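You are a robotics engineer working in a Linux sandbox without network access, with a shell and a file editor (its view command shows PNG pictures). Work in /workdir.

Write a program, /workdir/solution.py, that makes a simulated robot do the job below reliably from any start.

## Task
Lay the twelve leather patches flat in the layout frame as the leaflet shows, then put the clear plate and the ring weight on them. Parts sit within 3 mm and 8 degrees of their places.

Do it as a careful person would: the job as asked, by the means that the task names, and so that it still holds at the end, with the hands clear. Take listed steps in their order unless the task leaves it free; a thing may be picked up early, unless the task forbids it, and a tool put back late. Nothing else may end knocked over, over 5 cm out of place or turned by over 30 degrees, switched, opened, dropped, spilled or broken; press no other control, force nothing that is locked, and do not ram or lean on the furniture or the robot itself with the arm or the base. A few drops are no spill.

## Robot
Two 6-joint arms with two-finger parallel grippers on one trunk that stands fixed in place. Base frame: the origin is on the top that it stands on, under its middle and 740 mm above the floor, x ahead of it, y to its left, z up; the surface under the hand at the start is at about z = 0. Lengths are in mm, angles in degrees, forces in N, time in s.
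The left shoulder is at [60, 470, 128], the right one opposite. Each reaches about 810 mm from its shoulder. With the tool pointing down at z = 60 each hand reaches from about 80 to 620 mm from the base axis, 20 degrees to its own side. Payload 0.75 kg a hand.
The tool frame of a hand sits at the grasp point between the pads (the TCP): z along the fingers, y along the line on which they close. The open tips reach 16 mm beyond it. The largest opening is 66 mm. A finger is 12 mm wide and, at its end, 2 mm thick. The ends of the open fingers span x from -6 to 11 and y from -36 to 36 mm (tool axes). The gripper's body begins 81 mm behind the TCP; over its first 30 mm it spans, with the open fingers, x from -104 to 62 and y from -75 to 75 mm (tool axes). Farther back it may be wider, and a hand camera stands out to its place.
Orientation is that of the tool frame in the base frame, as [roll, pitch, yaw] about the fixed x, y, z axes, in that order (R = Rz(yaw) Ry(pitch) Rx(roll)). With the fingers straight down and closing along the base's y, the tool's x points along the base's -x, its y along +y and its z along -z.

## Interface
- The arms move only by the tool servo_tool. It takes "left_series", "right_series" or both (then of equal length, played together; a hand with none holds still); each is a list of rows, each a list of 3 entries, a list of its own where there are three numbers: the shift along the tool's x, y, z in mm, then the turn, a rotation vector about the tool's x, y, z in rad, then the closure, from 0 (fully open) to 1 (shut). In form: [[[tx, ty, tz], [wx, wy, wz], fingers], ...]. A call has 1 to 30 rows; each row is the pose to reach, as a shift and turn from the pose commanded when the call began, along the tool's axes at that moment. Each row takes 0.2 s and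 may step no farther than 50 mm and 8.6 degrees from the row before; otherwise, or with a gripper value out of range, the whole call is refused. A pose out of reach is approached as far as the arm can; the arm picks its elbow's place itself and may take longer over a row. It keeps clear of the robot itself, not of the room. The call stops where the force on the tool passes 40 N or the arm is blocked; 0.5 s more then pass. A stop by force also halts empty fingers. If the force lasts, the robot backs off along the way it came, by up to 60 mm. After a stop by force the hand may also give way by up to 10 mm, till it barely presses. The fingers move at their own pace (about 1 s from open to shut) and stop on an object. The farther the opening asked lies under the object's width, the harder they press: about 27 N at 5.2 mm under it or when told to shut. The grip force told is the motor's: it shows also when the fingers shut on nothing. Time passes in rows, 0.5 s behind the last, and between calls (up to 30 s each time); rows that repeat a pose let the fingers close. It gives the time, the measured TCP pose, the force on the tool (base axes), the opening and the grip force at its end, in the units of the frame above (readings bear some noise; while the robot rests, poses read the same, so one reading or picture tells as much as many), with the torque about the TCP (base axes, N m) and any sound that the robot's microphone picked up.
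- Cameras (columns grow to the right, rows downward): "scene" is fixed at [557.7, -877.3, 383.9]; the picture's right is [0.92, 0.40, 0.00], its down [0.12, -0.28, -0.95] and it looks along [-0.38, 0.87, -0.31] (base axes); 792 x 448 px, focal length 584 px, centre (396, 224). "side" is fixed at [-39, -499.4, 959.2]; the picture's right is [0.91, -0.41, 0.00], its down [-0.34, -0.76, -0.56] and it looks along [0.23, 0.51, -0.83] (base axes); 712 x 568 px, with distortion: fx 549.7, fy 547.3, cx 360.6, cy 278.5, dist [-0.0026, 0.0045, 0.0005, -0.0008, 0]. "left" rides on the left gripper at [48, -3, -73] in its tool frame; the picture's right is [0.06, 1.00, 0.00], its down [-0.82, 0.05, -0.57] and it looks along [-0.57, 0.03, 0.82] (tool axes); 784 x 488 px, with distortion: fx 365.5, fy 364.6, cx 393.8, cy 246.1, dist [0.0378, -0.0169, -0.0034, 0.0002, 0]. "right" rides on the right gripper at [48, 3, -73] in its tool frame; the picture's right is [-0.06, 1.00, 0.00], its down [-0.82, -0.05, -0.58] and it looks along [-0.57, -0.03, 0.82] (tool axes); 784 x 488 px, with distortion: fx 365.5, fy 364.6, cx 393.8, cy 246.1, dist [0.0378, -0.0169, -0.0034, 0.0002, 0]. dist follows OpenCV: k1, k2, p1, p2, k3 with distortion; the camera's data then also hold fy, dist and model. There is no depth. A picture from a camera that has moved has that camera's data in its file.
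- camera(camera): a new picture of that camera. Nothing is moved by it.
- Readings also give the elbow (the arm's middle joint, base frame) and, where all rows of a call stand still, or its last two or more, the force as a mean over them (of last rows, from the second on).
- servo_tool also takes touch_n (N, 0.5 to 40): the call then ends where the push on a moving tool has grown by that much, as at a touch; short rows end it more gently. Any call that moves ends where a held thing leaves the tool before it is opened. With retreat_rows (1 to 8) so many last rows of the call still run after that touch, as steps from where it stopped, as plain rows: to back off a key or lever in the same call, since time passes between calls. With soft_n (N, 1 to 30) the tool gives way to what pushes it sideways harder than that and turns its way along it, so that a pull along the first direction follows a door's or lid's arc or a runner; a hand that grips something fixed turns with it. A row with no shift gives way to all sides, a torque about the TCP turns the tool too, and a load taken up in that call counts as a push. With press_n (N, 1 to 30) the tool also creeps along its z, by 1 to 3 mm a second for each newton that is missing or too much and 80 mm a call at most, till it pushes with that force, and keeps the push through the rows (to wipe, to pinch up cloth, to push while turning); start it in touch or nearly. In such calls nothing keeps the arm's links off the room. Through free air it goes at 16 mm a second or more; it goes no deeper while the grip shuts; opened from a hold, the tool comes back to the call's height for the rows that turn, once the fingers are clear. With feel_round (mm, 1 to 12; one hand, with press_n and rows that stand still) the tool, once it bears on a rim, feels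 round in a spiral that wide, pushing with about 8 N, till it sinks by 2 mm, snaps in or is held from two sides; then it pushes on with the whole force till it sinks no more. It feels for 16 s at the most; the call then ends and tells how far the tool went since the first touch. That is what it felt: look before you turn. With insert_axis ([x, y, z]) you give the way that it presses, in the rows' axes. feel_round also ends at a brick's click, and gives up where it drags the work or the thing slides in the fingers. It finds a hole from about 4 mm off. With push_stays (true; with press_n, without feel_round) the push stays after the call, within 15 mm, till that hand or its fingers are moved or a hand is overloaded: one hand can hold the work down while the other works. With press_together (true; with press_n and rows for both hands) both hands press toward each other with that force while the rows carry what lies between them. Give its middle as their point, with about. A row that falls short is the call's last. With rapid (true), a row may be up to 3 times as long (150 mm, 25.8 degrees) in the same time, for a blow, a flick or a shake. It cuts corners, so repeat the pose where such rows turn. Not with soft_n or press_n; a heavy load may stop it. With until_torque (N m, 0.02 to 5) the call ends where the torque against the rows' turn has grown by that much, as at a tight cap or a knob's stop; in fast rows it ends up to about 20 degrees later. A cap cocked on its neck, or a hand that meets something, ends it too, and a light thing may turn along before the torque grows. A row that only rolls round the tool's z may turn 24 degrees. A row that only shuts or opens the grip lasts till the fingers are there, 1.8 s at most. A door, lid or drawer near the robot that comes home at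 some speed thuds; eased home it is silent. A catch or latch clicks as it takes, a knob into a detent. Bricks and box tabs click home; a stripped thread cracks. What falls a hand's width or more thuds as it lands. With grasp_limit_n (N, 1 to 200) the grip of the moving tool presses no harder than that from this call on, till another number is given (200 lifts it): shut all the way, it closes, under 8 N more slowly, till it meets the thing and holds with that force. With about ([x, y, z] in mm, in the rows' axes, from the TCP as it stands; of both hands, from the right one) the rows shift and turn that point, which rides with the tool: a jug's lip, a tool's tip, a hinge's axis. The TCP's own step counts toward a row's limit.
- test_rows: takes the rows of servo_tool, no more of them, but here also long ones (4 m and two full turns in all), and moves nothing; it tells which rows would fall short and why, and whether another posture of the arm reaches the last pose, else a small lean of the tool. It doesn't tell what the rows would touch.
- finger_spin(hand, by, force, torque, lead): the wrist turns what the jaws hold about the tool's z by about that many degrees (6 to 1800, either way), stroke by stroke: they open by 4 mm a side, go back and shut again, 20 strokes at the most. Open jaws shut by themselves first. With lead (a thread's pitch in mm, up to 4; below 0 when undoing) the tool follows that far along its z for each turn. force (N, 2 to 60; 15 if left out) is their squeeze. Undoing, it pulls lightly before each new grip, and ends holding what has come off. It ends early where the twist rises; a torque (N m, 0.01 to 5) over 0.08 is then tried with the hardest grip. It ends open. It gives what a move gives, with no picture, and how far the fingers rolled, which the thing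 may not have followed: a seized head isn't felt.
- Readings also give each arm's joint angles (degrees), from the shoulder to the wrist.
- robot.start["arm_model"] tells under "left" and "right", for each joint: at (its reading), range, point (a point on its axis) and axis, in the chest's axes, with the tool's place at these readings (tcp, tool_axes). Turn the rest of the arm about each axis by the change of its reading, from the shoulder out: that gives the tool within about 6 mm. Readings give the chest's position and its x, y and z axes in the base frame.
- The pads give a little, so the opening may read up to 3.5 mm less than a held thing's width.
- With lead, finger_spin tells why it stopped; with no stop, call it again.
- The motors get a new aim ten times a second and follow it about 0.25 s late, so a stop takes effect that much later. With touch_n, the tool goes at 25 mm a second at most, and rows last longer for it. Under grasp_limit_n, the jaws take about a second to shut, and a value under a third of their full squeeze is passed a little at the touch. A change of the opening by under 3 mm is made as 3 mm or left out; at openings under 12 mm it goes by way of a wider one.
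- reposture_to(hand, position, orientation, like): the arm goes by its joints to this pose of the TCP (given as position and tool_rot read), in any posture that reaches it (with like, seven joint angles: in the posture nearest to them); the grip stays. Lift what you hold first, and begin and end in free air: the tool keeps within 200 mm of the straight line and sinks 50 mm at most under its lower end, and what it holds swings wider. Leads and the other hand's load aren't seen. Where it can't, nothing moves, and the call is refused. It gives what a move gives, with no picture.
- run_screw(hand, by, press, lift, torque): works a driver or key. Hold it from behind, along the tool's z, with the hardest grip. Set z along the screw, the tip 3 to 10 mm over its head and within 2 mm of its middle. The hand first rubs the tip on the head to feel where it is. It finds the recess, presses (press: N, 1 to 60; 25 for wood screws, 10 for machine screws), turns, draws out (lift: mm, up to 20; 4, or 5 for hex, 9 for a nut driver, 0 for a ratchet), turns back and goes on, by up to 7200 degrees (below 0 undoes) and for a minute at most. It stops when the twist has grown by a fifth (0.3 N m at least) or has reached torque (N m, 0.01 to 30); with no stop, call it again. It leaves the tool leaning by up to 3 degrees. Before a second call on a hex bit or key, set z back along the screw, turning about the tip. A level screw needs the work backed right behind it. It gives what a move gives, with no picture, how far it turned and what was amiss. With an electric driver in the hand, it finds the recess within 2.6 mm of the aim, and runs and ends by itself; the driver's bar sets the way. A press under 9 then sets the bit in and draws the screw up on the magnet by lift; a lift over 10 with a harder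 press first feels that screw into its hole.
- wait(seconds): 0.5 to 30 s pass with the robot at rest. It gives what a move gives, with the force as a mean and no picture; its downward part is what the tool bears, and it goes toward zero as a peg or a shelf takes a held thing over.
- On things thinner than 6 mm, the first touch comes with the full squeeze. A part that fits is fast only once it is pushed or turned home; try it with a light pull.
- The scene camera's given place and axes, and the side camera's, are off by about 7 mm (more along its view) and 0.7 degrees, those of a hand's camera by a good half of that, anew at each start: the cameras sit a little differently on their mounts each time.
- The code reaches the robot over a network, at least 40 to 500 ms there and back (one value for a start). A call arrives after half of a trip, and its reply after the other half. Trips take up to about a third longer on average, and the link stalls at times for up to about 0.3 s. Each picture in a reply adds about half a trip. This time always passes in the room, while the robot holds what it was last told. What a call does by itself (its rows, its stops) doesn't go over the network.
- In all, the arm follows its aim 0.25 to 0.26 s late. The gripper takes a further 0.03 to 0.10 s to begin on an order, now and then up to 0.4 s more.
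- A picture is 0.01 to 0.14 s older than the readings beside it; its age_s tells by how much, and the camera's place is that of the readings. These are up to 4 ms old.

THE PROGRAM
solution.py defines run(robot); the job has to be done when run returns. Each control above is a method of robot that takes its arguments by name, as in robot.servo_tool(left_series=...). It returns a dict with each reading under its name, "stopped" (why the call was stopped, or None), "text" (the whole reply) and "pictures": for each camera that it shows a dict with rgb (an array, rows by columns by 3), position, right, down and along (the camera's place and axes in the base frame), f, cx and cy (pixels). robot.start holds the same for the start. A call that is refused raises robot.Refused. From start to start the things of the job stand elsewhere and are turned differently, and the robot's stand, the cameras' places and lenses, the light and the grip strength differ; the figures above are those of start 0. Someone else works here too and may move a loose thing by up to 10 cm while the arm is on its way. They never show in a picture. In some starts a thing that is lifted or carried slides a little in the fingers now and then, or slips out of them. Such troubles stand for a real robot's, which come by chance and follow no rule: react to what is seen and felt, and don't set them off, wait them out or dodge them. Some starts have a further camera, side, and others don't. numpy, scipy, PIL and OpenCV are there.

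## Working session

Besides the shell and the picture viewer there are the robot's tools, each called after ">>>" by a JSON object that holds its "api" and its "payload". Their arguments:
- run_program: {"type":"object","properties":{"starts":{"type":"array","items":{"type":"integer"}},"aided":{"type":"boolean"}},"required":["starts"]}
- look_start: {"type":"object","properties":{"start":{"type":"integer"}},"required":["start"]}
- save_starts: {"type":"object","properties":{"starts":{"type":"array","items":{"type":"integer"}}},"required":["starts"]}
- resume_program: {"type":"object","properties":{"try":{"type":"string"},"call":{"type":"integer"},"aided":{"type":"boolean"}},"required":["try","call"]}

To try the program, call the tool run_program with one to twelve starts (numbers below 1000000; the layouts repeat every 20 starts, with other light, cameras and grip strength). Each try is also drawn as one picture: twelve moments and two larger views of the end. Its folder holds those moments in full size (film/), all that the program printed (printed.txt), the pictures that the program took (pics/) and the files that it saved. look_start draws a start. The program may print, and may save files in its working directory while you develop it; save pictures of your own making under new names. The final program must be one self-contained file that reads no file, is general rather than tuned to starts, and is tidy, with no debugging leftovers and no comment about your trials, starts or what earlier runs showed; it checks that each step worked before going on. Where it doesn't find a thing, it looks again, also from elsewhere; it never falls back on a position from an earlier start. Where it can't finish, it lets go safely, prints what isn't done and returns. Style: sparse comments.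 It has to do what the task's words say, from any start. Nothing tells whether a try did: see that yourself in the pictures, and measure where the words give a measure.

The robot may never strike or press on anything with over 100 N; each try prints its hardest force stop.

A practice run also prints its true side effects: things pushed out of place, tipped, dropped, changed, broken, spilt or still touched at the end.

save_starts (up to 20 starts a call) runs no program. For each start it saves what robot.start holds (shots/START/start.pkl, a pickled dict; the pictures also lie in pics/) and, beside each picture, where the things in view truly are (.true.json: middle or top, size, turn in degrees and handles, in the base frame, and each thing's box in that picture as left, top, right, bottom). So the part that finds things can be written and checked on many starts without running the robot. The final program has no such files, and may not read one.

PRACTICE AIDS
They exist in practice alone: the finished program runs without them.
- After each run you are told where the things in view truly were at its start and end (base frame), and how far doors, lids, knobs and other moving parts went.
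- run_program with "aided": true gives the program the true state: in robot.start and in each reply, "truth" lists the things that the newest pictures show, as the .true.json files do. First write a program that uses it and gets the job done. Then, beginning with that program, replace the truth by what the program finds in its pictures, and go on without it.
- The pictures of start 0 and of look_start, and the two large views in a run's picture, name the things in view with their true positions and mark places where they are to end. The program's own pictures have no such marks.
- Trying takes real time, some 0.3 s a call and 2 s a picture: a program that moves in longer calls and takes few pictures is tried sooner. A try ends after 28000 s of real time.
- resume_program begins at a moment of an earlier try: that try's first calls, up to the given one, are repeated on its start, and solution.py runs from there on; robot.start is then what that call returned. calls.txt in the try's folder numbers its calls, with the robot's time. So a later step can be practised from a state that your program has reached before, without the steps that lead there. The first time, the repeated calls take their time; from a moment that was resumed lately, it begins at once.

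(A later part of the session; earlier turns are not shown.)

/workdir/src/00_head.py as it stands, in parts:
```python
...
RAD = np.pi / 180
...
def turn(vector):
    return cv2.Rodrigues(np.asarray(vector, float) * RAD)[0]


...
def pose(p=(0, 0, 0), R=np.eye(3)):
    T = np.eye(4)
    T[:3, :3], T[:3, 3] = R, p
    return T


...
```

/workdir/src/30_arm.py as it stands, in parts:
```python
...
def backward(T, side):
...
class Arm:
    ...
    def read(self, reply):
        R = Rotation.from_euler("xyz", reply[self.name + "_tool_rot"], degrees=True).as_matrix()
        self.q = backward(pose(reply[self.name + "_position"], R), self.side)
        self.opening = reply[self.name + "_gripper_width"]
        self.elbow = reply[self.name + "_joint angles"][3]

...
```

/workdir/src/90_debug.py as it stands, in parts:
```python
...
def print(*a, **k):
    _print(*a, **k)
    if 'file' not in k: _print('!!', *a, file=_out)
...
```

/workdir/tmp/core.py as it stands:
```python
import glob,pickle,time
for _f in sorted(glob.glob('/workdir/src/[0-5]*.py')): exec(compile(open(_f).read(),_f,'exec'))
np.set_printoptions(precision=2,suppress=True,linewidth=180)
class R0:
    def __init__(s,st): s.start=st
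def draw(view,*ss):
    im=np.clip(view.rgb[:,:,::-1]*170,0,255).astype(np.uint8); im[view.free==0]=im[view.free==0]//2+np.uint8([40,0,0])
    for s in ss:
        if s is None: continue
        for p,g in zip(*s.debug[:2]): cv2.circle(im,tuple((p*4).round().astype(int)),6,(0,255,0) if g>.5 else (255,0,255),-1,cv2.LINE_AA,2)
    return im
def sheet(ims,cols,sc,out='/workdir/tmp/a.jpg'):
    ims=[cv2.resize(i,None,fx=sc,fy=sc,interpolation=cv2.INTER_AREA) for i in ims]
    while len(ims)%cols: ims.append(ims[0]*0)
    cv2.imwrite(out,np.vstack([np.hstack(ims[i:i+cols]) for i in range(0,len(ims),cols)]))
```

```bash
cd /workdir && cat > tmp/lag.py <<'E'
exec(open('/workdir/tmp/core.py').read()); import sys
f=lambda d,h:pose(d[h+'_position'],Rotation.from_euler('xyz',d[h+'_tool_rot'],degrees=True).as_matrix())
for pat in sys.argv[1:]:
 for p in sorted(glob.glob('/workdir/runs/'+pat+'*/log.pkl')):
    L=pickle.load(open(p,'rb')); C={h:f(L[0][2],h) for h in ('left','right')}; A=[]; out=[]
    for i,(n,kw,d) in enumerate(L):
        if n=='reposture_to': C[kw['hand']]=pose(kw['position'],Rotation.from_euler('xyz',kw['orientation'],degrees=True).as_matrix())
        if n=='servo_tool':
            h=[k for k in kw if 'series' in k][0][:-7]; r=kw[h+'_series'][-1]; sd=1 if h=='left' else -1
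            C[h]=C[h]@pose(r[0],turn(np.array(r[1])/RAD)); q=backward(f(d,h),sd); lag=backward(C[h],sd)-q
            if d['stopped']: C[h]=f(d,h)
            A.append(lag)
            if i>8 and (lag[1]<-4.7 or lag[1]>2 or abs(lag[[0,2,3,4,5]]).max()>2.6): out.append('   %d %s q%s lag%s w%.0f %s'%(i,h[0],q[:3].round(),lag.round(1),d[h+'_gripper_width'],(d['stopped'] or '')[:40]))
    print(p.split('/')[3],len(out),np.percentile(np.array(A)[:,1],[1,50,99]),*out[:4],sep='\n' if 0 else ' ')
E
python3 tmp/lag.py 022 023 024 | cut -c1-420
```

```text
022_start5 1 [-3.16 -0.48  0.54]    469 l q[56. 40. 43.] lag[-0.2  0.5 -2.7  0.3  1.2  0.3] w66 
023_start101 1 [-3.07 -1.26  0.36]    686 l q[76. 43. 54.] lag[ 0.1  0.6 -2.6  0.1  1.3  0.3] w50 
023_start102 0 [-3.   -1.11  0.4 ]
023_start103 2 [-3.65 -0.79  1.49]    18 l q[57. 39. 45.] lag[ 0.2  0.6 -2.7  0.3  1.2  0.6] w66     256 r q[67. 51. 43.] lag[ 0.2 -3.2 -3.9 -0.   3.7  0.1] w60 stopped in row 3 (right hand): the held 
023_start106 602 [-2.5   7.62  8.59]    194 l q[ 22. -30. 149.] lag[-6.6 -3.3  1.5  0.1  1.3 -7.9] w49     196 l q[ 22. -30. 150.] lag[-10.2   1.1   5.6   0.6  -5.9 -11.7] w49     197 l q[ 22. -30. 150.] lag[-10.5   3.4   7.5   0.9 -10.2 -12. ] w49     198 l q[ 22. -30. 150.] lag[-10.8   4.6   7.6   1.  -10.7 -12.3] w49 
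024_start106 0 [-3.91 -1.05  0.46]
024_start107 0 [-4.11 -1.28  0.26]
024_start108 1 [-3.21 -1.28  0.52]    188 r q[84. 40. 60.] lag[ 0.1  0.7 -2.7 -0.   1.1  0. ] w52 
024_start109 27 [-2.49  0.2   4.8 ]    57 r q[78. 40. 67.] lag[-0.4  2.2  0.8  0.1 -1.4  0. ] w53     58 r q[78. 40. 67.] lag[-0.1  2.7 -0.3 -0.3 -1.4  0.1] w53     59 r q[78. 40. 67.] lag[-0.1  3.2 -0.2 -0.4 -1.5  0. ] w54     60 r q[78. 40. 67.] lag[-0.2  3.6 -0.2 -0.3 -1.6 -0.3] w53 stopped in row 1 (right hand): the force
024_start116 2 [-4.28 -0.91  0.52]    465 r q[67. 49. 38.] lag[-0.  -4.9  0.5 -0.2 -0.3  0.1] w53     472 r q[67. 49. 37.] lag[ 0.  -5.1  1.4  0.  -1.  -0.1] w53 
024_start120 7 [-3.12 -0.86  0.45]    397 l q[56. 45. 54.] lag[ 11.5 -19.9  16.6   0.2  -7.4   1.3] w52 stopped in row 4 (left hand): the arm wa    399 l q[58. 41. 47.] lag[-1.  -1.8 -3.5  0.2  1.7 -0.2] w52     402 l q[68. 34. 60.] lag[-1.   0.7 -3.3  0.   1.9 -0.2] w52     406 l q[68. 35. 60.] lag[-1.2 -2.3 -2.9  0.4  0.9 -0.3] w52 
```

```bash
cd /workdir && cat mk.sh && wc -l src/*.py && cat src/00_head.py src/05_hand.py src/10_things.py
```

```text
#!/bin/bash
# mk.sh [final]
cd /workdir; if [ "$1" = final ]; then cat src/[0-8]*.py > solution.py; else cat src/[0-9]*.py $1 > solution.py; fi
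   83 src/00_head.py
   29 src/05_hand.py
  239 src/10_things.py
  295 src/20_vision.py
  345 src/30_arm.py
  184 src/40_table.py
  302 src/50_job.py
  102 src/90_debug.py
 1579 total
"""Lay twelve leather patches in the layout frame, then put on the clear plate and the ring weight.

Poses are 4x4 matrices in the base frame, lengths are in mm and angles in degrees. A "shift" is six
numbers: a move, and a turn about the thing's own origin. The hand cameras find every thing by its
edges, and each sighting also calibrates the arm that made it.
"""
from contextlib import suppress
from copy import copy

import cv2
import numpy as np
from numpy.linalg import inv, norm
from scipy.spatial.transform import Rotation

RAD = np.pi / 180


class Trouble(Exception):
    """A step did not work."""


class Unseen(Trouble):
    """The fingers do not hold their load as they should."""


class Missing(Trouble):
    """There is nothing left to try."""


def turn(vector):
    return cv2.Rodrigues(np.asarray(vector, float) * RAD)[0]


def turn_of(R):
    return Rotation.from_matrix(R).as_rotvec() / RAD


def pose(p=(0, 0, 0), R=np.eye(3)):
    T = np.eye(4)
    T[:3, :3], T[:3, 3] = R, p
    return T


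def level(p, yaw):
    return pose(p, turn([0, 0, yaw]))


def yaw_of(T):
    return np.arctan2(T[1, 0], T[0, 0]) / RAD


def tilt_of(T):
    return np.arccos(np.clip(T[2, 2], -1, 1)) / RAD


def carry(T, points):
    return np.asarray(points) @ T[:3, :3].T + T[:3, 3]


def shifted(T, shift):
    return pose(T[:3, 3] + shift[:3], turn(shift[3:]) @ T[:3, :3])


def shift_between(A, B):
    return np.r_[B[:3, 3] - A[:3, 3], turn_of(B[:3, :3] @ A[:3, :3].T)]


def raised(T, dz):
    return pose([0, 0, dz]) @ T


def unit(v):
    return v / norm(v, axis=-1, keepdims=True)


def spread(move, height, tilt, yaw):
    return np.diag(np.square([move, move, height, tilt, tilt, yaw], dtype=float))


def footprint(T, corners):
    return corners @ T[:2, :2].T + T[:2, 3]


# ---------------------------------------------------------------- the hand

DOWN = np.diag([-1., 1., -1.])
TIPS = np.array([3.8, 0, 16.])
FULL_OPENING = 66.


def hand_pose(point, yaw=0., pitch=0., beyond=0.):
    """The tool pointing down with its fingertips at the point, or so far beyond it. Pitch leans the wrist back."""
    return pose(point, turn([0, 0, yaw]) @ turn([0, -pitch, 0]) @ DOWN) @ pose([0, 0, beyond] - TIPS)


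def finger_corners(opening):
    """Per finger, in the tool frame: up its outer edge, the tip's three corners, up its inner edge."""
    shape = np.array([[14.69, 14.91, -14], [8.81, 1.44, 16], [8.81, 0, 16], [-1.26, 0, 16], [-12.02, 2.95, -14]])
    return [(shape + [0, opening / 2, 0]) * [1, side, 1] for side in (1, -1)]


def tip_corners(T, opening):
    return carry(T, np.vstack([finger[1:4] for finger in finger_corners(opening)]))


class Grip:
    """A way to hold a thing: the tool's pose in the thing's frame, the width held and the play round it."""

    def __init__(self, cost, tool, width, play):
        self.cost, self.tool, self.width, self.play = cost, tool, width, min(play, FULL_OPENING - width)


# ---------------------------------------------------------------- the things, as edge models

class Outline:
    """Edge points of a thing, each with the foot of the wall under it and that wall's facing.

    brighter is 1 or -1 where the side that the wall faces is known to be the brighter or darker one.
    clear marks edges of clear plastic, which show by their tint alone.
    """

    def __init__(self, rows):
        rows = np.concatenate(rows)
        self.top, self.foot, self.along, self.facing = (rows[:, i:i + 3] for i in (0, 3, 6, 9))
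        self.brighter, self.clear = rows[:, 12], rows[:, 13] > 0


def wall(a, b, top, foot, gap=3., skip=3., slope=0., brighter=0, clear=False):
    """Outline rows of a straight wall from a to b that faces to the right of that way."""
    a, b = np.asarray(a, float), np.asarray(b, float)
    length, along = norm(b - a), unit(b - a)
    facing = np.array([along[1], -along[0]])
    steps = np.linspace(skip, length - skip, max(2, int((length - 2 * skip) / gap) + 1))
    return np.array([[*p, top, *(p + slope * facing), foot, *along, 0, *facing, 0, brighter, clear]
                     for p in a + steps[:, None] * along])


def circle(radius, count, centre=(0, 0)):
    angles = np.arange(count) * 2 * np.pi / count
    return centre + radius * np.c_[np.cos(angles), np.sin(angles)]


def hoop(radius, z, count=20, outward=1):
    """Outline rows of a round edge."""
    return np.array([[*p, z, *p, z, -y, x, 0, x, y, 0, 0, 0] for p, (x, y) in zip(circle(radius, count), circle(outward, count))])


def sides(corners):
    return list(zip(corners, np.roll(corners, -1, axis=0)))


def box(x0, x1, y0, y1):
    return np.array([[x0, y0], [x1, y0], [x1, y1], [x0, y1]], float)


def inset(corners, by):
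    """The counter-clockwise polygon with each side moved inward by its own amount."""
    normals = np.array([unit(b - a)[::-1] * [-1, 1] for a, b in sides(corners)])
    offsets = (normals * corners).sum(1) + by
    return np.array([np.linalg.solve(normals[[i - 1, i]], offsets[[i - 1, i]]) for i in range(len(corners))])


def room_inside(polygon, points):
    """How far each point lies inside a counter-clockwise convex polygon; below 0 when outside."""
    return np.min([(points - a) @ (unit(b - a)[::-1] * [-1, 1]) for a, b in sides(polygon)], 0)


class Thing:
    """pose is where it was last seen, lost whether it has to be looked for, rest its place once laid in the frame.

    A part is carried lift above its seat, and lined up with its lowest point poise above it, offset by aim.
    to_follow and to_find are the least agreement and share of a sighting.
    """
    colour, heavy = None, False
    smear, faint, probes = 2., .1, 28
    to_follow, to_find = (.62, .5), (.7, .65)
    pose = rest = slot = None
    aim = np.eye(4)
    lost, misfits = True, 0

    def outline(self, eye):
        return self.edges

    def hull(self):
        return np.array([[*c, z] for c in self.corners for z in (0, self.height)])

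    def blocks(self):
        return [(self.corners, self.height)]

    def plausible(self, view, T):
        return True


# The frame's x runs from its FRONT label to its back, its y to the left.
FRAME_HALF = (85., 125.)
WELL_HALF = (68., 106.2)
RIM_Z, FLOOR_Z = 18.4, 16.
RIB_TOP, RIB_SLOPE = .62, .51
PATCH_THICK = 4.5
BOARD_Z, PEDESTAL_Z, PEDESTAL_RADIUS = 9., 17., 13.
LONG_RIBS = [(45.73, 60.26), (4.28, -7.36), (-58.28, -48.82)]
CROSS_RIBS = [[(-20.94, -32.05), (17.70, 29.60)], [(-25.40, -11.08), (33.05, 25.73)],
              [(-23.89, -33.11), (23.82, 7.54)], [(-27.80, -15.94), (21.57, 31.59)]]
CROSS_SPANS = [(55, 105), (0, 55), (-55, 0), (-105, -55)]
COLOURS = [("black", "grey", "brown"), ("red", "black", "grey"), ("brown", "red", "black"), ("black", "grey", "red")]
RIB_GAP, RIM_GAP, PATCH_BEVEL = 1.8, 2.9, .5
PIN_Y, PIN_TOP = 115.8, 37.
PLATE_THICK, BAR_Z = 5.5, 21.
POST_RADIUS, POST_TOP = 9., 60.
POST_HEAD = [(POST_RADIUS, 57.), (5.9, POST_TOP)]
RING_RADIUS, BORE_RADIUS, RING_HEIGHT, RING_BEVEL = 27., 10.1, 32., 2.


def cell_corners(column, row):
    """Rib middles and rim faces round a cell, counter-clockwise, and which of its sides are ribs."""
    def line(a, b):
        return np.cross([*a, 1.], [*b, 1.])
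    x, y = WELL_HALF
    lengthwise = [line((-70, a), (70, b)) for a, b in [(y, y), *LONG_RIBS, (-y, -y)]]
    y0, y1 = CROSS_SPANS[column]
    crosswise = [line((a, y0), (b, y1)) for a, b in [(-x, -x), *CROSS_RIBS[column], (x, x)]]
    lines = [lengthwise[column + 1], crosswise[row + 1], lengthwise[column], crosswise[row]]
    corners = np.array([np.cross(lines[i - 1], lines[i]) for i in range(4)])
    return corners[:, :2] / corners[:, 2:], np.array([column < 3, row < 2, column > 0, row > 0])


class Patch(Thing):
    """Its origin is the middle of its underside."""
    height, usual_z, yaws, likely = PATCH_THICK, BOARD_Z, range(0, 360, 6), 1.3
    to_follow, to_find = (.66, .5), (.82, .65)
    lift, poise, squeeze = 39., 4.4, 12

    def __init__(self, column, row):
        shade = COLOURS[column][row]
        self.name = "%s patch of column %d" % (shade, column + 1)
        self.colour = "neutral" if shade in ("black", "grey") else shade
        self.lightness = {"black": (0, .53), "grey": (.44, 9)}.get(shade, (0, 9))
        cell, self.ribbed = cell_corners(column, row)
        self.cell = inset(cell, RIB_TOP * self.ribbed)
        corners = inset(cell, np.where(self.ribbed, RIB_GAP, RIM_GAP))
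        moments = cv2.moments(corners.astype(np.float32))
        middle = np.array([moments["m10"], moments["m01"]]) / moments["m00"]
        self.corners, self.seats = corners - middle, [pose([*middle, FLOOR_Z])]
        self.edges = Outline([wall(a, b, self.height - PATCH_BEVEL, 0, gap=2.5) for a, b in sides(self.corners)])
        to_rim = sum(unit(b - a)[::-1] * [1, -1] * (not rib) for (a, b), rib in zip(sides(cell), self.ribbed))
        self.aim = pose([*.3 * to_rim, 0])
        self.grips = [grip for edge in (2, 3) for grip in self.grips_at(edge)]

    def grips_at(self, edge):
        """Grips with one pad flat on this edge and the other on the edge opposite."""
        (a, b), (c, d) = sides(self.corners)[edge], sides(self.corners)[edge - 2]
        near, far = unit(b - a)[::-1] * [1, -1], unit(d - c)[::-1] * [1, -1]
        wedge = np.arccos(-near @ far) / RAD
        ends = np.array([near * (a @ near), -near * (c @ far) / (-near @ far)])
        width = norm(ends[0] - ends[1]) + 5 * np.tan(wedge * RAD)
        for sign in (1, -1):
            yaw = np.arctan2(-sign * near[0], sign * near[1]) / RAD
            cost = wedge + 4 * max(width - 56, 0) + abs(yaw) / 8
            for pitch, play, extra in ((0, 14, 0), (0, 4, 20), (-8, 14, 16), (-16, 14, 32), (-24, 14, 48), (16, 14, 70)):
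                yield Grip(cost + extra, hand_pose([*ends.mean(0), -.8], yaw, pitch), width, play)

    def plausible(self, view, T):
        """Whether what is seen at T is as light as this patch, and at a height where it could lie."""
        px = view.project(carry(T, np.c_[np.vstack([self.corners * .6, self.corners * .2]), [self.height] * 8]))
        light = np.median(sample(view.rgb, px[None])[0, view.shows(px), 1]) if view.shows(px).any() else -1
        return self.lightness[0] < light < self.lightness[1] and -4.5 < T[2, 3] < 32

    def room(self, rest):
        return room_inside(self.cell, footprint(rest, self.corners))

    def lies_well(self, rest):
        return self.room(rest).min() > -.55 and norm((rest - self.seats[0])[:2, 3]) < 2.2


class Frame(Thing):
    name = "layout frame"
    height, usual_z, yaws, likely = RIM_Z, 0., range(-45, 46, 3), .5
    probes, to_follow, to_find = 180, (.62, .05), (.7, .2)
    corners = box(-FRAME_HALF[0], FRAME_HALF[0], -FRAME_HALF[1], FRAME_HALF[1])

    def __init__(self, patches):
        self.patches = patches
        self.rim = [wall(a, b, RIM_Z, RIM_Z, gap=4) for a, b in sides(self.corners)]
        self.rim += [wall(a, b, RIM_Z, RIM_Z, skip=2) for a, b in sides(box(-82.6, -70.5, -30, 30))]
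        self.empty = [[wall(b, a, RIM_Z, FLOOR_Z, skip=5, slope=RIB_SLOPE * rib, brighter=int(rib))
                       for (a, b), rib in zip(sides(p.cell), p.ribbed)] for p in patches]
        self.filled = [[wall(b, a, RIM_Z, RIM_Z, brighter=-1) for (a, b), rib in zip(sides(p.cell), p.ribbed) if not rib]
                       for p in patches]

    def outline(self, eye):
        """The rim and the walls of the cells, as far as no patch lies against them."""
        rows = list(self.rim)
        for patch, empty, filled in zip(self.patches, self.empty, self.filled):
            rows += empty if patch.rest is None else filled
        return Outline(rows)

    def blocks(self):
        return super().blocks() + [(circle(8, 8, (0, y)), PIN_TOP) for y in (-PIN_Y, PIN_Y)]


def round_grips(z, width, pitch_cost, yaw_cost):
    return [Grip(pitch_cost * pitch + yaw_cost * abs(np.sin(yaw * RAD)), hand_pose([0, 0, z], yaw, pitch, 14), width, 24)
            for yaw in range(0, 360, 15) for pitch in (0, 8, 16, 24, 30)]


class Plate(Thing):
    """Its origin is the middle of its underside, its y runs through the two holes. It is held by its post."""
    name, heavy = "clear plate", True
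    height, usual_z = PLATE_THICK, BAR_Z
    smear, faint, to_follow, to_find = 4., .13, (.62, .12), (.7, .35)
    lift, poise, squeeze = 36., 21., 200
    corners = box(-70, 70, -125, 125)
    seats = [level([0, 0, FLOOR_Z + PATCH_THICK], yaw) for yaw in (0, 180)]

    def __init__(self):
        rows = [wall(a, b, self.height, 0, gap=5, brighter=-1, clear=True) for a, b in sides(self.corners)]
        self.edges = Outline(rows + [hoop(radius, z) for radius, z in POST_HEAD])
        self.grips = round_grips(45, 2 * POST_RADIUS, 1.5, 30)

    def hull(self):
        return np.array([[*p, z] for p in circle(POST_RADIUS, 12) for z in (self.height, POST_TOP)])

    def blocks(self):
        return super().blocks() + [(circle(POST_RADIUS, 8), POST_TOP)]

    def lies_well(self, rest):
        holes = carry(rest, [[0, -PIN_Y, 0], [0, PIN_Y, 0]])
        return abs(abs(holes) - [0, PIN_Y, FLOOR_Z + PATCH_THICK]).max() < 2.5 and tilt_of(rest) < 2


class Ring(Thing):
    """Its seats are given from the plate."""
    name, colour, heavy = "ring weight", "blue", True
    height, usual_z, yaws, likely = RING_HEIGHT, BOARD_Z / 2, (0,), .9
    to_follow, to_find = (.58, .3), (.7, .45)
    lift, poise, squeeze = 66., 60., 200
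    corners = circle(RING_RADIUS, 16)
    seats = [level([0, 0, PLATE_THICK], yaw) for yaw in range(0, 360, 15)]

    def __init__(self):
        self.grips = round_grips(19, 2 * RING_RADIUS, 1, 0)

    def outline(self, eye):
        """The bore, and the far half of the rim."""
        rim = hoop(RING_RADIUS, self.height - RING_BEVEL, 48)
        return Outline([rim[((eye - rim[:, :3]) * rim[:, 9:12]).sum(1) < 0], hoop(BORE_RADIUS, self.height, outward=-1)])

    def lies_well(self, rest):
        return norm(rest[:2, 3]) < 4 and abs(rest[2, 3] - FLOOR_Z - PATCH_THICK - PLATE_THICK) < 4
```

```bash
cd /workdir && cat src/20_vision.py
```

```text
# ---------------------------------------------------------------- pictures

# Colours as (log red/green, log blue/green), less the same for the wood of the table.
SHADES = {"wood": (0, .02), "rim": (.11, -.17), "neutral": (-.16, .29), "brown": (.23, -.07),
          "red": (.7, .2), "rib": (.7, .52), "blue": (-.5, .5)}


def chroma(rgb):
    logs = np.log(rgb + .02)
    return logs[..., ::2] - logs[..., 1:2]


def tint(rgb):
    """A grey picture in which the clear plate is a little brighter than what lies behind it."""
    return chroma(rgb) @ np.float32([[-2.3] * 3, [.35] * 3])


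def sample(image, px):
    px = px.astype(np.float32)
    return cv2.remap(image, px[..., 0], px[..., 1], cv2.INTER_LINEAR, borderMode=cv2.BORDER_REPLICATE)


class View:
    """A picture of a hand camera. free marks the pixels that neither the fingers nor their load hide."""

    def __init__(self, picture, arm):
        self.arm = arm
        self.focal = np.array([picture["f"], picture.get("fy", picture["f"])])
        self.centre = np.array([picture["cx"], picture["cy"]])
        self.dist = picture.get("dist", np.zeros(5))
        self.rgb = cv2.GaussianBlur(picture["rgb"].astype(np.float32) / 255, (0, 0), .7)
        self.free = np.zeros(self.rgb.shape[:2], np.uint8)
        self.free[4:-4, 4:-4] = 1
        for outer, *tip, inner in finger_corners(arm.opening + 1):
            out = [0, np.sign(outer[1]), 0]
            far = [outer + np.multiply(out, 30) + [6, 0, -15], outer + np.multiply(out, 70) + [6, 0, -15]]
            rim = self.pixels(carry(inv(arm.mount), [*far[::-1], outer, *tip, inner]))
            rim = np.vstack([rim, rim[-1] + 3 * (rim[-1] - rim[-2])])
            self.hide(np.vstack([rim, [rim[0, 0], rim[-1, 1]]]))
        self.bright = np.percentile(self.rgb[::4, ::4, 1][self.free[::4, ::4] > 0], 80)
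        self.rgb /= self.bright

    @property
    def camera(self):
        return self.arm.camera

    def pixels(self, points):
        xy = np.clip(points[..., :2] / np.maximum(points[..., 2:], 1), -1.5, 1.5)
        x, y = xy[..., 0], xy[..., 1]
        k1, k2, p1, p2, k3 = self.dist
        r = x * x + y * y
        radial = 1 + r * (k1 + r * (k2 + r * k3))
        bent = [x * radial + 2 * p1 * x * y + p2 * (r + 2 * x * x), y * radial + p1 * (r + 2 * y * y) + 2 * p2 * x * y]
        return np.stack(bent, -1) * self.focal + self.centre

    def project(self, points):
        return self.pixels(carry(inv(self.camera), points))

    def hide(self, polygon, margin=4):
        polygon = [polygon.round().astype(np.int32)]
        cv2.fillPoly(self.free, polygon, 0)
        cv2.polylines(self.free, polygon, True, 0, 2 * margin + 1)

    def without(self, thing, T):
        view = copy(self)
        view.free = self.free.copy()
        view.hide(cv2.convexHull(self.project(carry(T, thing.hull())).astype(np.float32))[:, 0])
        return view

    def shows(self, px):
        return cv2.remap(self.free, *np.moveaxis(np.atleast_2d(px.T).T.astype(np.float32)[None], -1, 0),
                         cv2.INTER_NEAREST)[0] > 0

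    def wood(self):
        return np.median(chroma(self.rgb[::4, ::4][self.free[::4, ::4] > 0]), 0)

    def shade(self, rgb, name):
        """How surely each colour is of the named shade rather than any other, from 0 to 1."""
        tone = chroma(rgb) - self.arm.wood
        far = {k: norm(tone - np.float32(v), axis=-1) for k, v in SHADES.items()}
        own = far.pop(name)
        return np.clip(.5 + (np.min(list(far.values()), 0) - own) / .12, 0, 1)

    def profiles(self, px, normal, reach, smear):
        """Colours across each edge point, in half pixels, averaged along the edge."""
        steps = np.arange(-reach, reach + .1, .5)
        across = px[:, None] + steps[:, None] * normal[:, None]
        slides = np.linspace(-smear, smear, 2 * int(smear / 1.5) + 1)
        return sum(sample(self.rgb, across + s * (normal[:, ::-1] * [1, -1])[:, None]) for s in slides) / len(slides)


class Sighting:
    """info: how well each direction of the pose was seen; pull: how the picture still pulls against the guess.

    share is the part of the thing's edges that was in view, agree the part of those that the picture bore out.
    """

    def __init__(self, T, info, pull, agree, share):
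        self.pose, self.info, self.pull, self.agree, self.share = T, info, pull, agree, share

    def beats(self, agree, share):
        return self.agree > agree and self.share > share


def edge_candidates(view, thing, T, reach):
    """For each visible edge point: its pixel, normal and place, and the edges near it with their merits.

    Where a wall is in view, an edge in the picture may be its foot or its top, so it counts as either.
    """
    eye = carry(inv(T), view.camera[:3, 3])
    edges = thing.outline(eye)
    wall_seen = ((eye - edges.foot) * edges.facing).sum(1) > 0
    points = carry(T, np.where(wall_seen[:, None], edges.foot, edges.top))
    px, top = view.project(points), view.project(carry(T, edges.top))
    normal = unit((view.project(points + edges.along @ T[:3, :3].T) - px)[:, ::-1] * [1, -1] + 1e-9)
    outward = view.project(points + edges.facing @ T[:3, :3].T) - px
    normal *= np.where((outward * normal).sum(1) < 0, -1, 1)[:, None]
    keep = view.shows(px) & view.shows(top)
    if keep.sum() < 20:
        return None
    px, top, normal, points, brighter, clear = (a[keep] for a in (px, top, normal, points, edges.brighter, edges.clear))
    crease = np.clip(((px - top) * normal).sum(1), 0, 20)[:, None]
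    span = reach + int(crease.max()) + 4
    colours = view.profiles(px, normal, span, thing.smear)
    rise = np.gradient(np.where(clear[:, None, None], tint(colours), colours), axis=1) * 2
    strength = np.sqrt(norm(rise, axis=2))
    before, after = np.roll(strength, 1, 1), np.roll(strength, -1, 1)
    place = np.arange(-span, span + .1, .5) + .25 * (before - after) / np.minimum(before + after - 2 * strength, -1e-6)
    strength *= np.where(rise[..., 1] * brighter[:, None] < 0, .2, 1)
    peaks = np.minimum(strength, np.where(clear, .27, 9)[:, None]) * (strength >= before) * (strength > after)
    own = .25 + .75 * view.shade(colours, thing.colour) if thing.colour else np.ones_like(peaks)

    def beside(values, by):
        columns = np.arange(values.shape[1]) + np.round(2 * by).astype(int)
        return np.take_along_axis(values, np.clip(columns + np.zeros((len(px), 1), int), 0, values.shape[1] - 1), 1)

    as_foot = peaks * beside(own, -crease - 2.5), beside(strength, -crease)
    as_top = peaks * beside(own, np.array(-2.5)) * .9 * (crease > 1) * (brighter[:, None] == 0), beside(strength, crease)
    offsets = np.hstack([place, place + crease])
    clarity = np.hstack([as_foot[0], as_top[0]]) * (abs(offsets) <= reach)
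    merit = clarity * (1 + .5 * np.minimum(np.hstack([as_foot[1], as_top[1]]) / (clarity + 1e-6), 1))
    order = np.argsort(-merit, 1)[:, :8]
    return px, normal, points, keep.mean(), *(np.take_along_axis(a, order, 1) for a in (offsets, merit, clarity))


def track(view, thing, guess, doubt, reaches=(12, 4, 3)):
    """Fit the thing's edges to the picture, starting from a guess with the covariance doubt."""
    shift, prior = np.zeros(6), inv(doubt)
    for reach in reaches:
        T = shifted(guess, shift)
        found = edge_candidates(view, thing, T, reach)
        if found is None:
            return None
        px, normal, points, share, offsets, merit, clarity = found
        moves = [np.broadcast_to(axis, points.shape) for axis in np.eye(3)]
        moves += [np.cross(axis * RAD, points - T[:3, 3]) for axis in np.eye(3)]
        J = np.stack([((view.project(points + .1 * m) - px) * normal).sum(1) * 10 for m in moves], 1)
        step, rows = np.zeros(6), np.arange(len(px))
        for width in np.geomspace(reach, max(reach / 5, .7), 7):
            best = np.argmax(merit * np.exp(-.5 * ((offsets - (J @ step)[:, None]) / (width + .7)) ** 2), 1)
            seen, clear = offsets[rows, best], np.clip((clarity[rows, best] - thing.faint) / .06, 0, 1)
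            weight = clear / (1 + ((seen - J @ step) / width) ** 2) ** 2 / max(1, width / 2) ** 2
            info = J.T @ (J * weight[:, None])
            step = np.linalg.solve(info + prior, J.T @ (weight * seen) - prior @ shift)
        good = clear * (abs(seen - J @ step) < np.maximum(1, .4 * view.focal[0] / norm(points - view.camera[:3, 3], axis=1)))
        shift = shift_between(guess, shifted(T, step))
    result = Sighting(shifted(guess, shift), info, prior @ shift, good.mean(), share)
    result.debug = (px + normal * np.clip(seen, -9, 9)[:, None], good, seen - J @ step, clarity[rows, best], points, normal)
    return result


def best_fit(view, thing, guess, *trials):
    """Track with ever looser doubts and wider reaches, till the picture bears the thing out well."""
    best = None
    for doubt, reaches in trials:
        seen = track(view, thing, guess, doubt, reaches)
        if seen and seen.beats(*thing.to_follow) and (best is None or seen.agree > best.agree + .1):
            best = seen
        if best and best.agree > .82:
            break
    return best


def search(view, thing, z, centre, radius, scales, keep=6):
    """The likeliest level poses of a thing with its foot at height z, from a top-down copy of the picture."""
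    reach = int(norm(thing.corners, axis=1).max() * max(scales) / 2) + 5
    count = int(radius / 2)
    axis = np.arange(-2 * (count + reach), 2 * (count + reach) + 1.)
    ground = np.stack(np.meshgrid(axis + centre[0], axis + centre[1], [z + thing.height], indexing="ij"), -1)[:, :, 0]
    px = view.project(ground).astype(np.float32)
    flat = sample(cv2.GaussianBlur(view.rgb, (0, 0), .8), px)
    free = cv2.remap(view.free, px[..., 0], px[..., 1], cv2.INTER_NEAREST)[::2, ::2] > 0
    dx, dy = (cv2.Sobel(flat, -1, *order) / 8 for order in ((0, 1), (1, 0)))
    layers = []
    for angle in np.arange(8) * np.pi / 8:
        c, s = np.float32(np.cos(angle)), np.float32(np.sin(angle))
        across = np.maximum(norm(dx * c + dy * s, axis=2) - norm(dy * c - dx * s, axis=2), 0)
        across = cv2.GaussianBlur(cv2.dilate(np.sqrt(np.minimum(across / .04, 1)), np.ones((3, 3))), (0, 0), 1.2)
        layers.append(np.where(free, across[::2, ::2], np.float32(.35)))
    edges = thing.outline(carry(inv(pose([*centre, z])), view.camera[:3, 3]))
    pick = np.flatnonzero(abs(edges.top[:, 2] - thing.height) < 3)[::max(1, len(edges.top) // thing.probes)]
    spots, facing = edges.top[pick, :2], np.arctan2(edges.facing[pick, 1], edges.facing[pick, 0])
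    if thing.colour:
        shade = np.where(free, view.shade(flat[::2, ::2], thing.colour), .5).astype(np.float32)
        layers += [shade, -shade / 2]
        outward = edges.facing[pick, :2]
        spots = np.vstack([spots, spots - 3 * outward, spots + 5 * outward])
    size = 2 * count + 1
    best, which, trials = np.full((size, size), -9, np.float32), np.zeros((size, size), int), []
    for scale in scales:
        for yaw in thing.yaws:
            kinds = np.round((facing + yaw * RAD) * 8 / np.pi).astype(int) % 8
            kinds = np.r_[kinds, np.repeat([8, 9], len(kinds))]
            total = np.zeros((size, size), np.float32)
            for (i, j), kind in zip(np.round(spots @ turn([0, 0, yaw])[:2, :2].T * scale / 2).astype(int) + reach, kinds):
                total += layers[kind][i:i + size, j:j + size]
            total /= len(facing)
            which[total > best] = len(trials)
            best = np.maximum(best, total)
            trials.append((scale, yaw))
    found, eye = [], view.camera[:3, 3]
    for _ in range(keep):
        i, j = np.unravel_index(best.argmax(), best.shape)
        scale, yaw = trials[which[i, j]]
        top = eye + ([centre[0] + 2 * (i - count), centre[1] + 2 * (j - count), z + thing.height] - eye) / scale
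        if best[i, j] > thing.likely:
            found.append(level(top - [0, 0, thing.height], yaw))
        best[max(i - 4, 0):i + 5, max(j - 4, 0):j + 5] = -9
    return found


def search_plate(view, plate, centre, radius, keep=4):
    """The likeliest level poses of the plate: the head of its post is a bright disc, its outline a step in tint."""
    grey = np.where(view.free > 0, tint(cv2.GaussianBlur(view.rgb, (0, 0), .8))[..., 0], np.float32(np.nan))
    axis, head = np.arange(-radius, radius + 1., 2), POST_HEAD[0][1]
    spots = np.stack(np.meshgrid(axis + centre[0], axis + centre[1], [plate.usual_z + head]), -1)[:, :, 0]
    inner, outer = (np.sort([sample(grey, view.project(spots + [*p, 0])) for p in circle(r, 10)], 0) for r in (5, 14))
    discs = np.nan_to_num(inner[1] - outer[-2] + 0 * inner[-1])
    rim, facing = plate.edges.top[plate.edges.clear], plate.edges.facing[plate.edges.clear]
    eye, found = view.camera[:3, 3], []
    for _ in range(keep):
        i, j = np.unravel_index(discs.argmax(), discs.shape)
        if discs[i, j] < .07:
            break
        discs[max(i - 8, 0):i + 9, max(j - 8, 0):j + 9] = 0
        ray = (spots[i, j] - eye) / (spots[i, j, 2] - eye[2])
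        trials = [level(eye + ray * (z + head - eye[2]) - [0, 0, head], yaw)
                  for z in (0, 7, 14, 21, 27) for yaw in range(0, 180, 2)]
        inside, outside = (sample(grey, view.project(np.array([carry(T, rim + by * facing) for T in trials])))
                           for by in (-4, 4))
        scores = np.nan_to_num(np.exp(-((inside - outside - .13) / .09) ** 2) - .3).mean(1)
        found.append(trials[scores.argmax()])
    return found


def find_mount(picture, arm):
    """The camera's true place on the hand, from the outline of the open fingers."""
    view = View(picture, arm)
    view.rgb = np.log(view.rgb.mean(2) + .1)
    points, along = [], []
    for (e, d, a, b, c), side in zip(finger_corners(arm.opening), (1, -1)):
        for p, q in ((e, d), (a, b), (b, c)):
            points += [p + (q - p) * f for f in np.linspace(.12, .88, 12)]
            along += [unit(q - p) * side] * 12
    points, along = np.array(points), np.array(along)

    def outline(shift):
        T = inv(shifted(arm.mount, shift))
        px = view.pixels(carry(T, points))
        return px, unit((view.pixels(carry(T, points + along)) - px)[:, ::-1] * [-1, 1])

    def contrast(shift):
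        px, normal = outline(shift)
        outside, inside = sample(view.rgb, np.array([px + 5 * normal, px - 5 * normal]))
        return np.clip(outside - inside, 0, .5).mean()

    axis = np.arange(-14, 14.1, 2)
    shift = max((np.r_[x, y, z, 0, 0, 0] for x in axis for y in axis for z in axis), key=contrast)
    view.rgb, prior = np.exp(view.rgb), inv(spread(5, 5, .3, .3))
    for reach in (10, 6, 4, 3, 3):
        px, normal = outline(shift)
        J = np.stack([((outline(shift + .01 * e)[0] - px) * normal).sum(1) * 100 for e in np.eye(6)], 1)
        grey = view.profiles(px, normal, reach + 1, 2)
        rise, rows = grey[:, 2:] - grey[:, :-2], np.arange(len(px))
        best = np.argmax(rise[:, 1:-1], 1) + 1
        a, b, c = (rise[rows, best + i] for i in (-1, 0, 1))
        seen = (best - 1) / 2 - reach + np.clip(.25 * (a - c) / np.minimum(a - 2 * b + c, -1e-6), -.5, .5)
        step = np.zeros(6)
        for width in np.geomspace(reach, reach / 6, 5):
            weight = 4 / (1 + ((seen - J @ step) / width) ** 2) ** 2
            step = np.linalg.solve(J.T @ (J * weight[:, None]) + prior, J.T @ (weight * seen) - prior @ shift)
        shift = shift + step
    return shifted(arm.mount, shift)
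```

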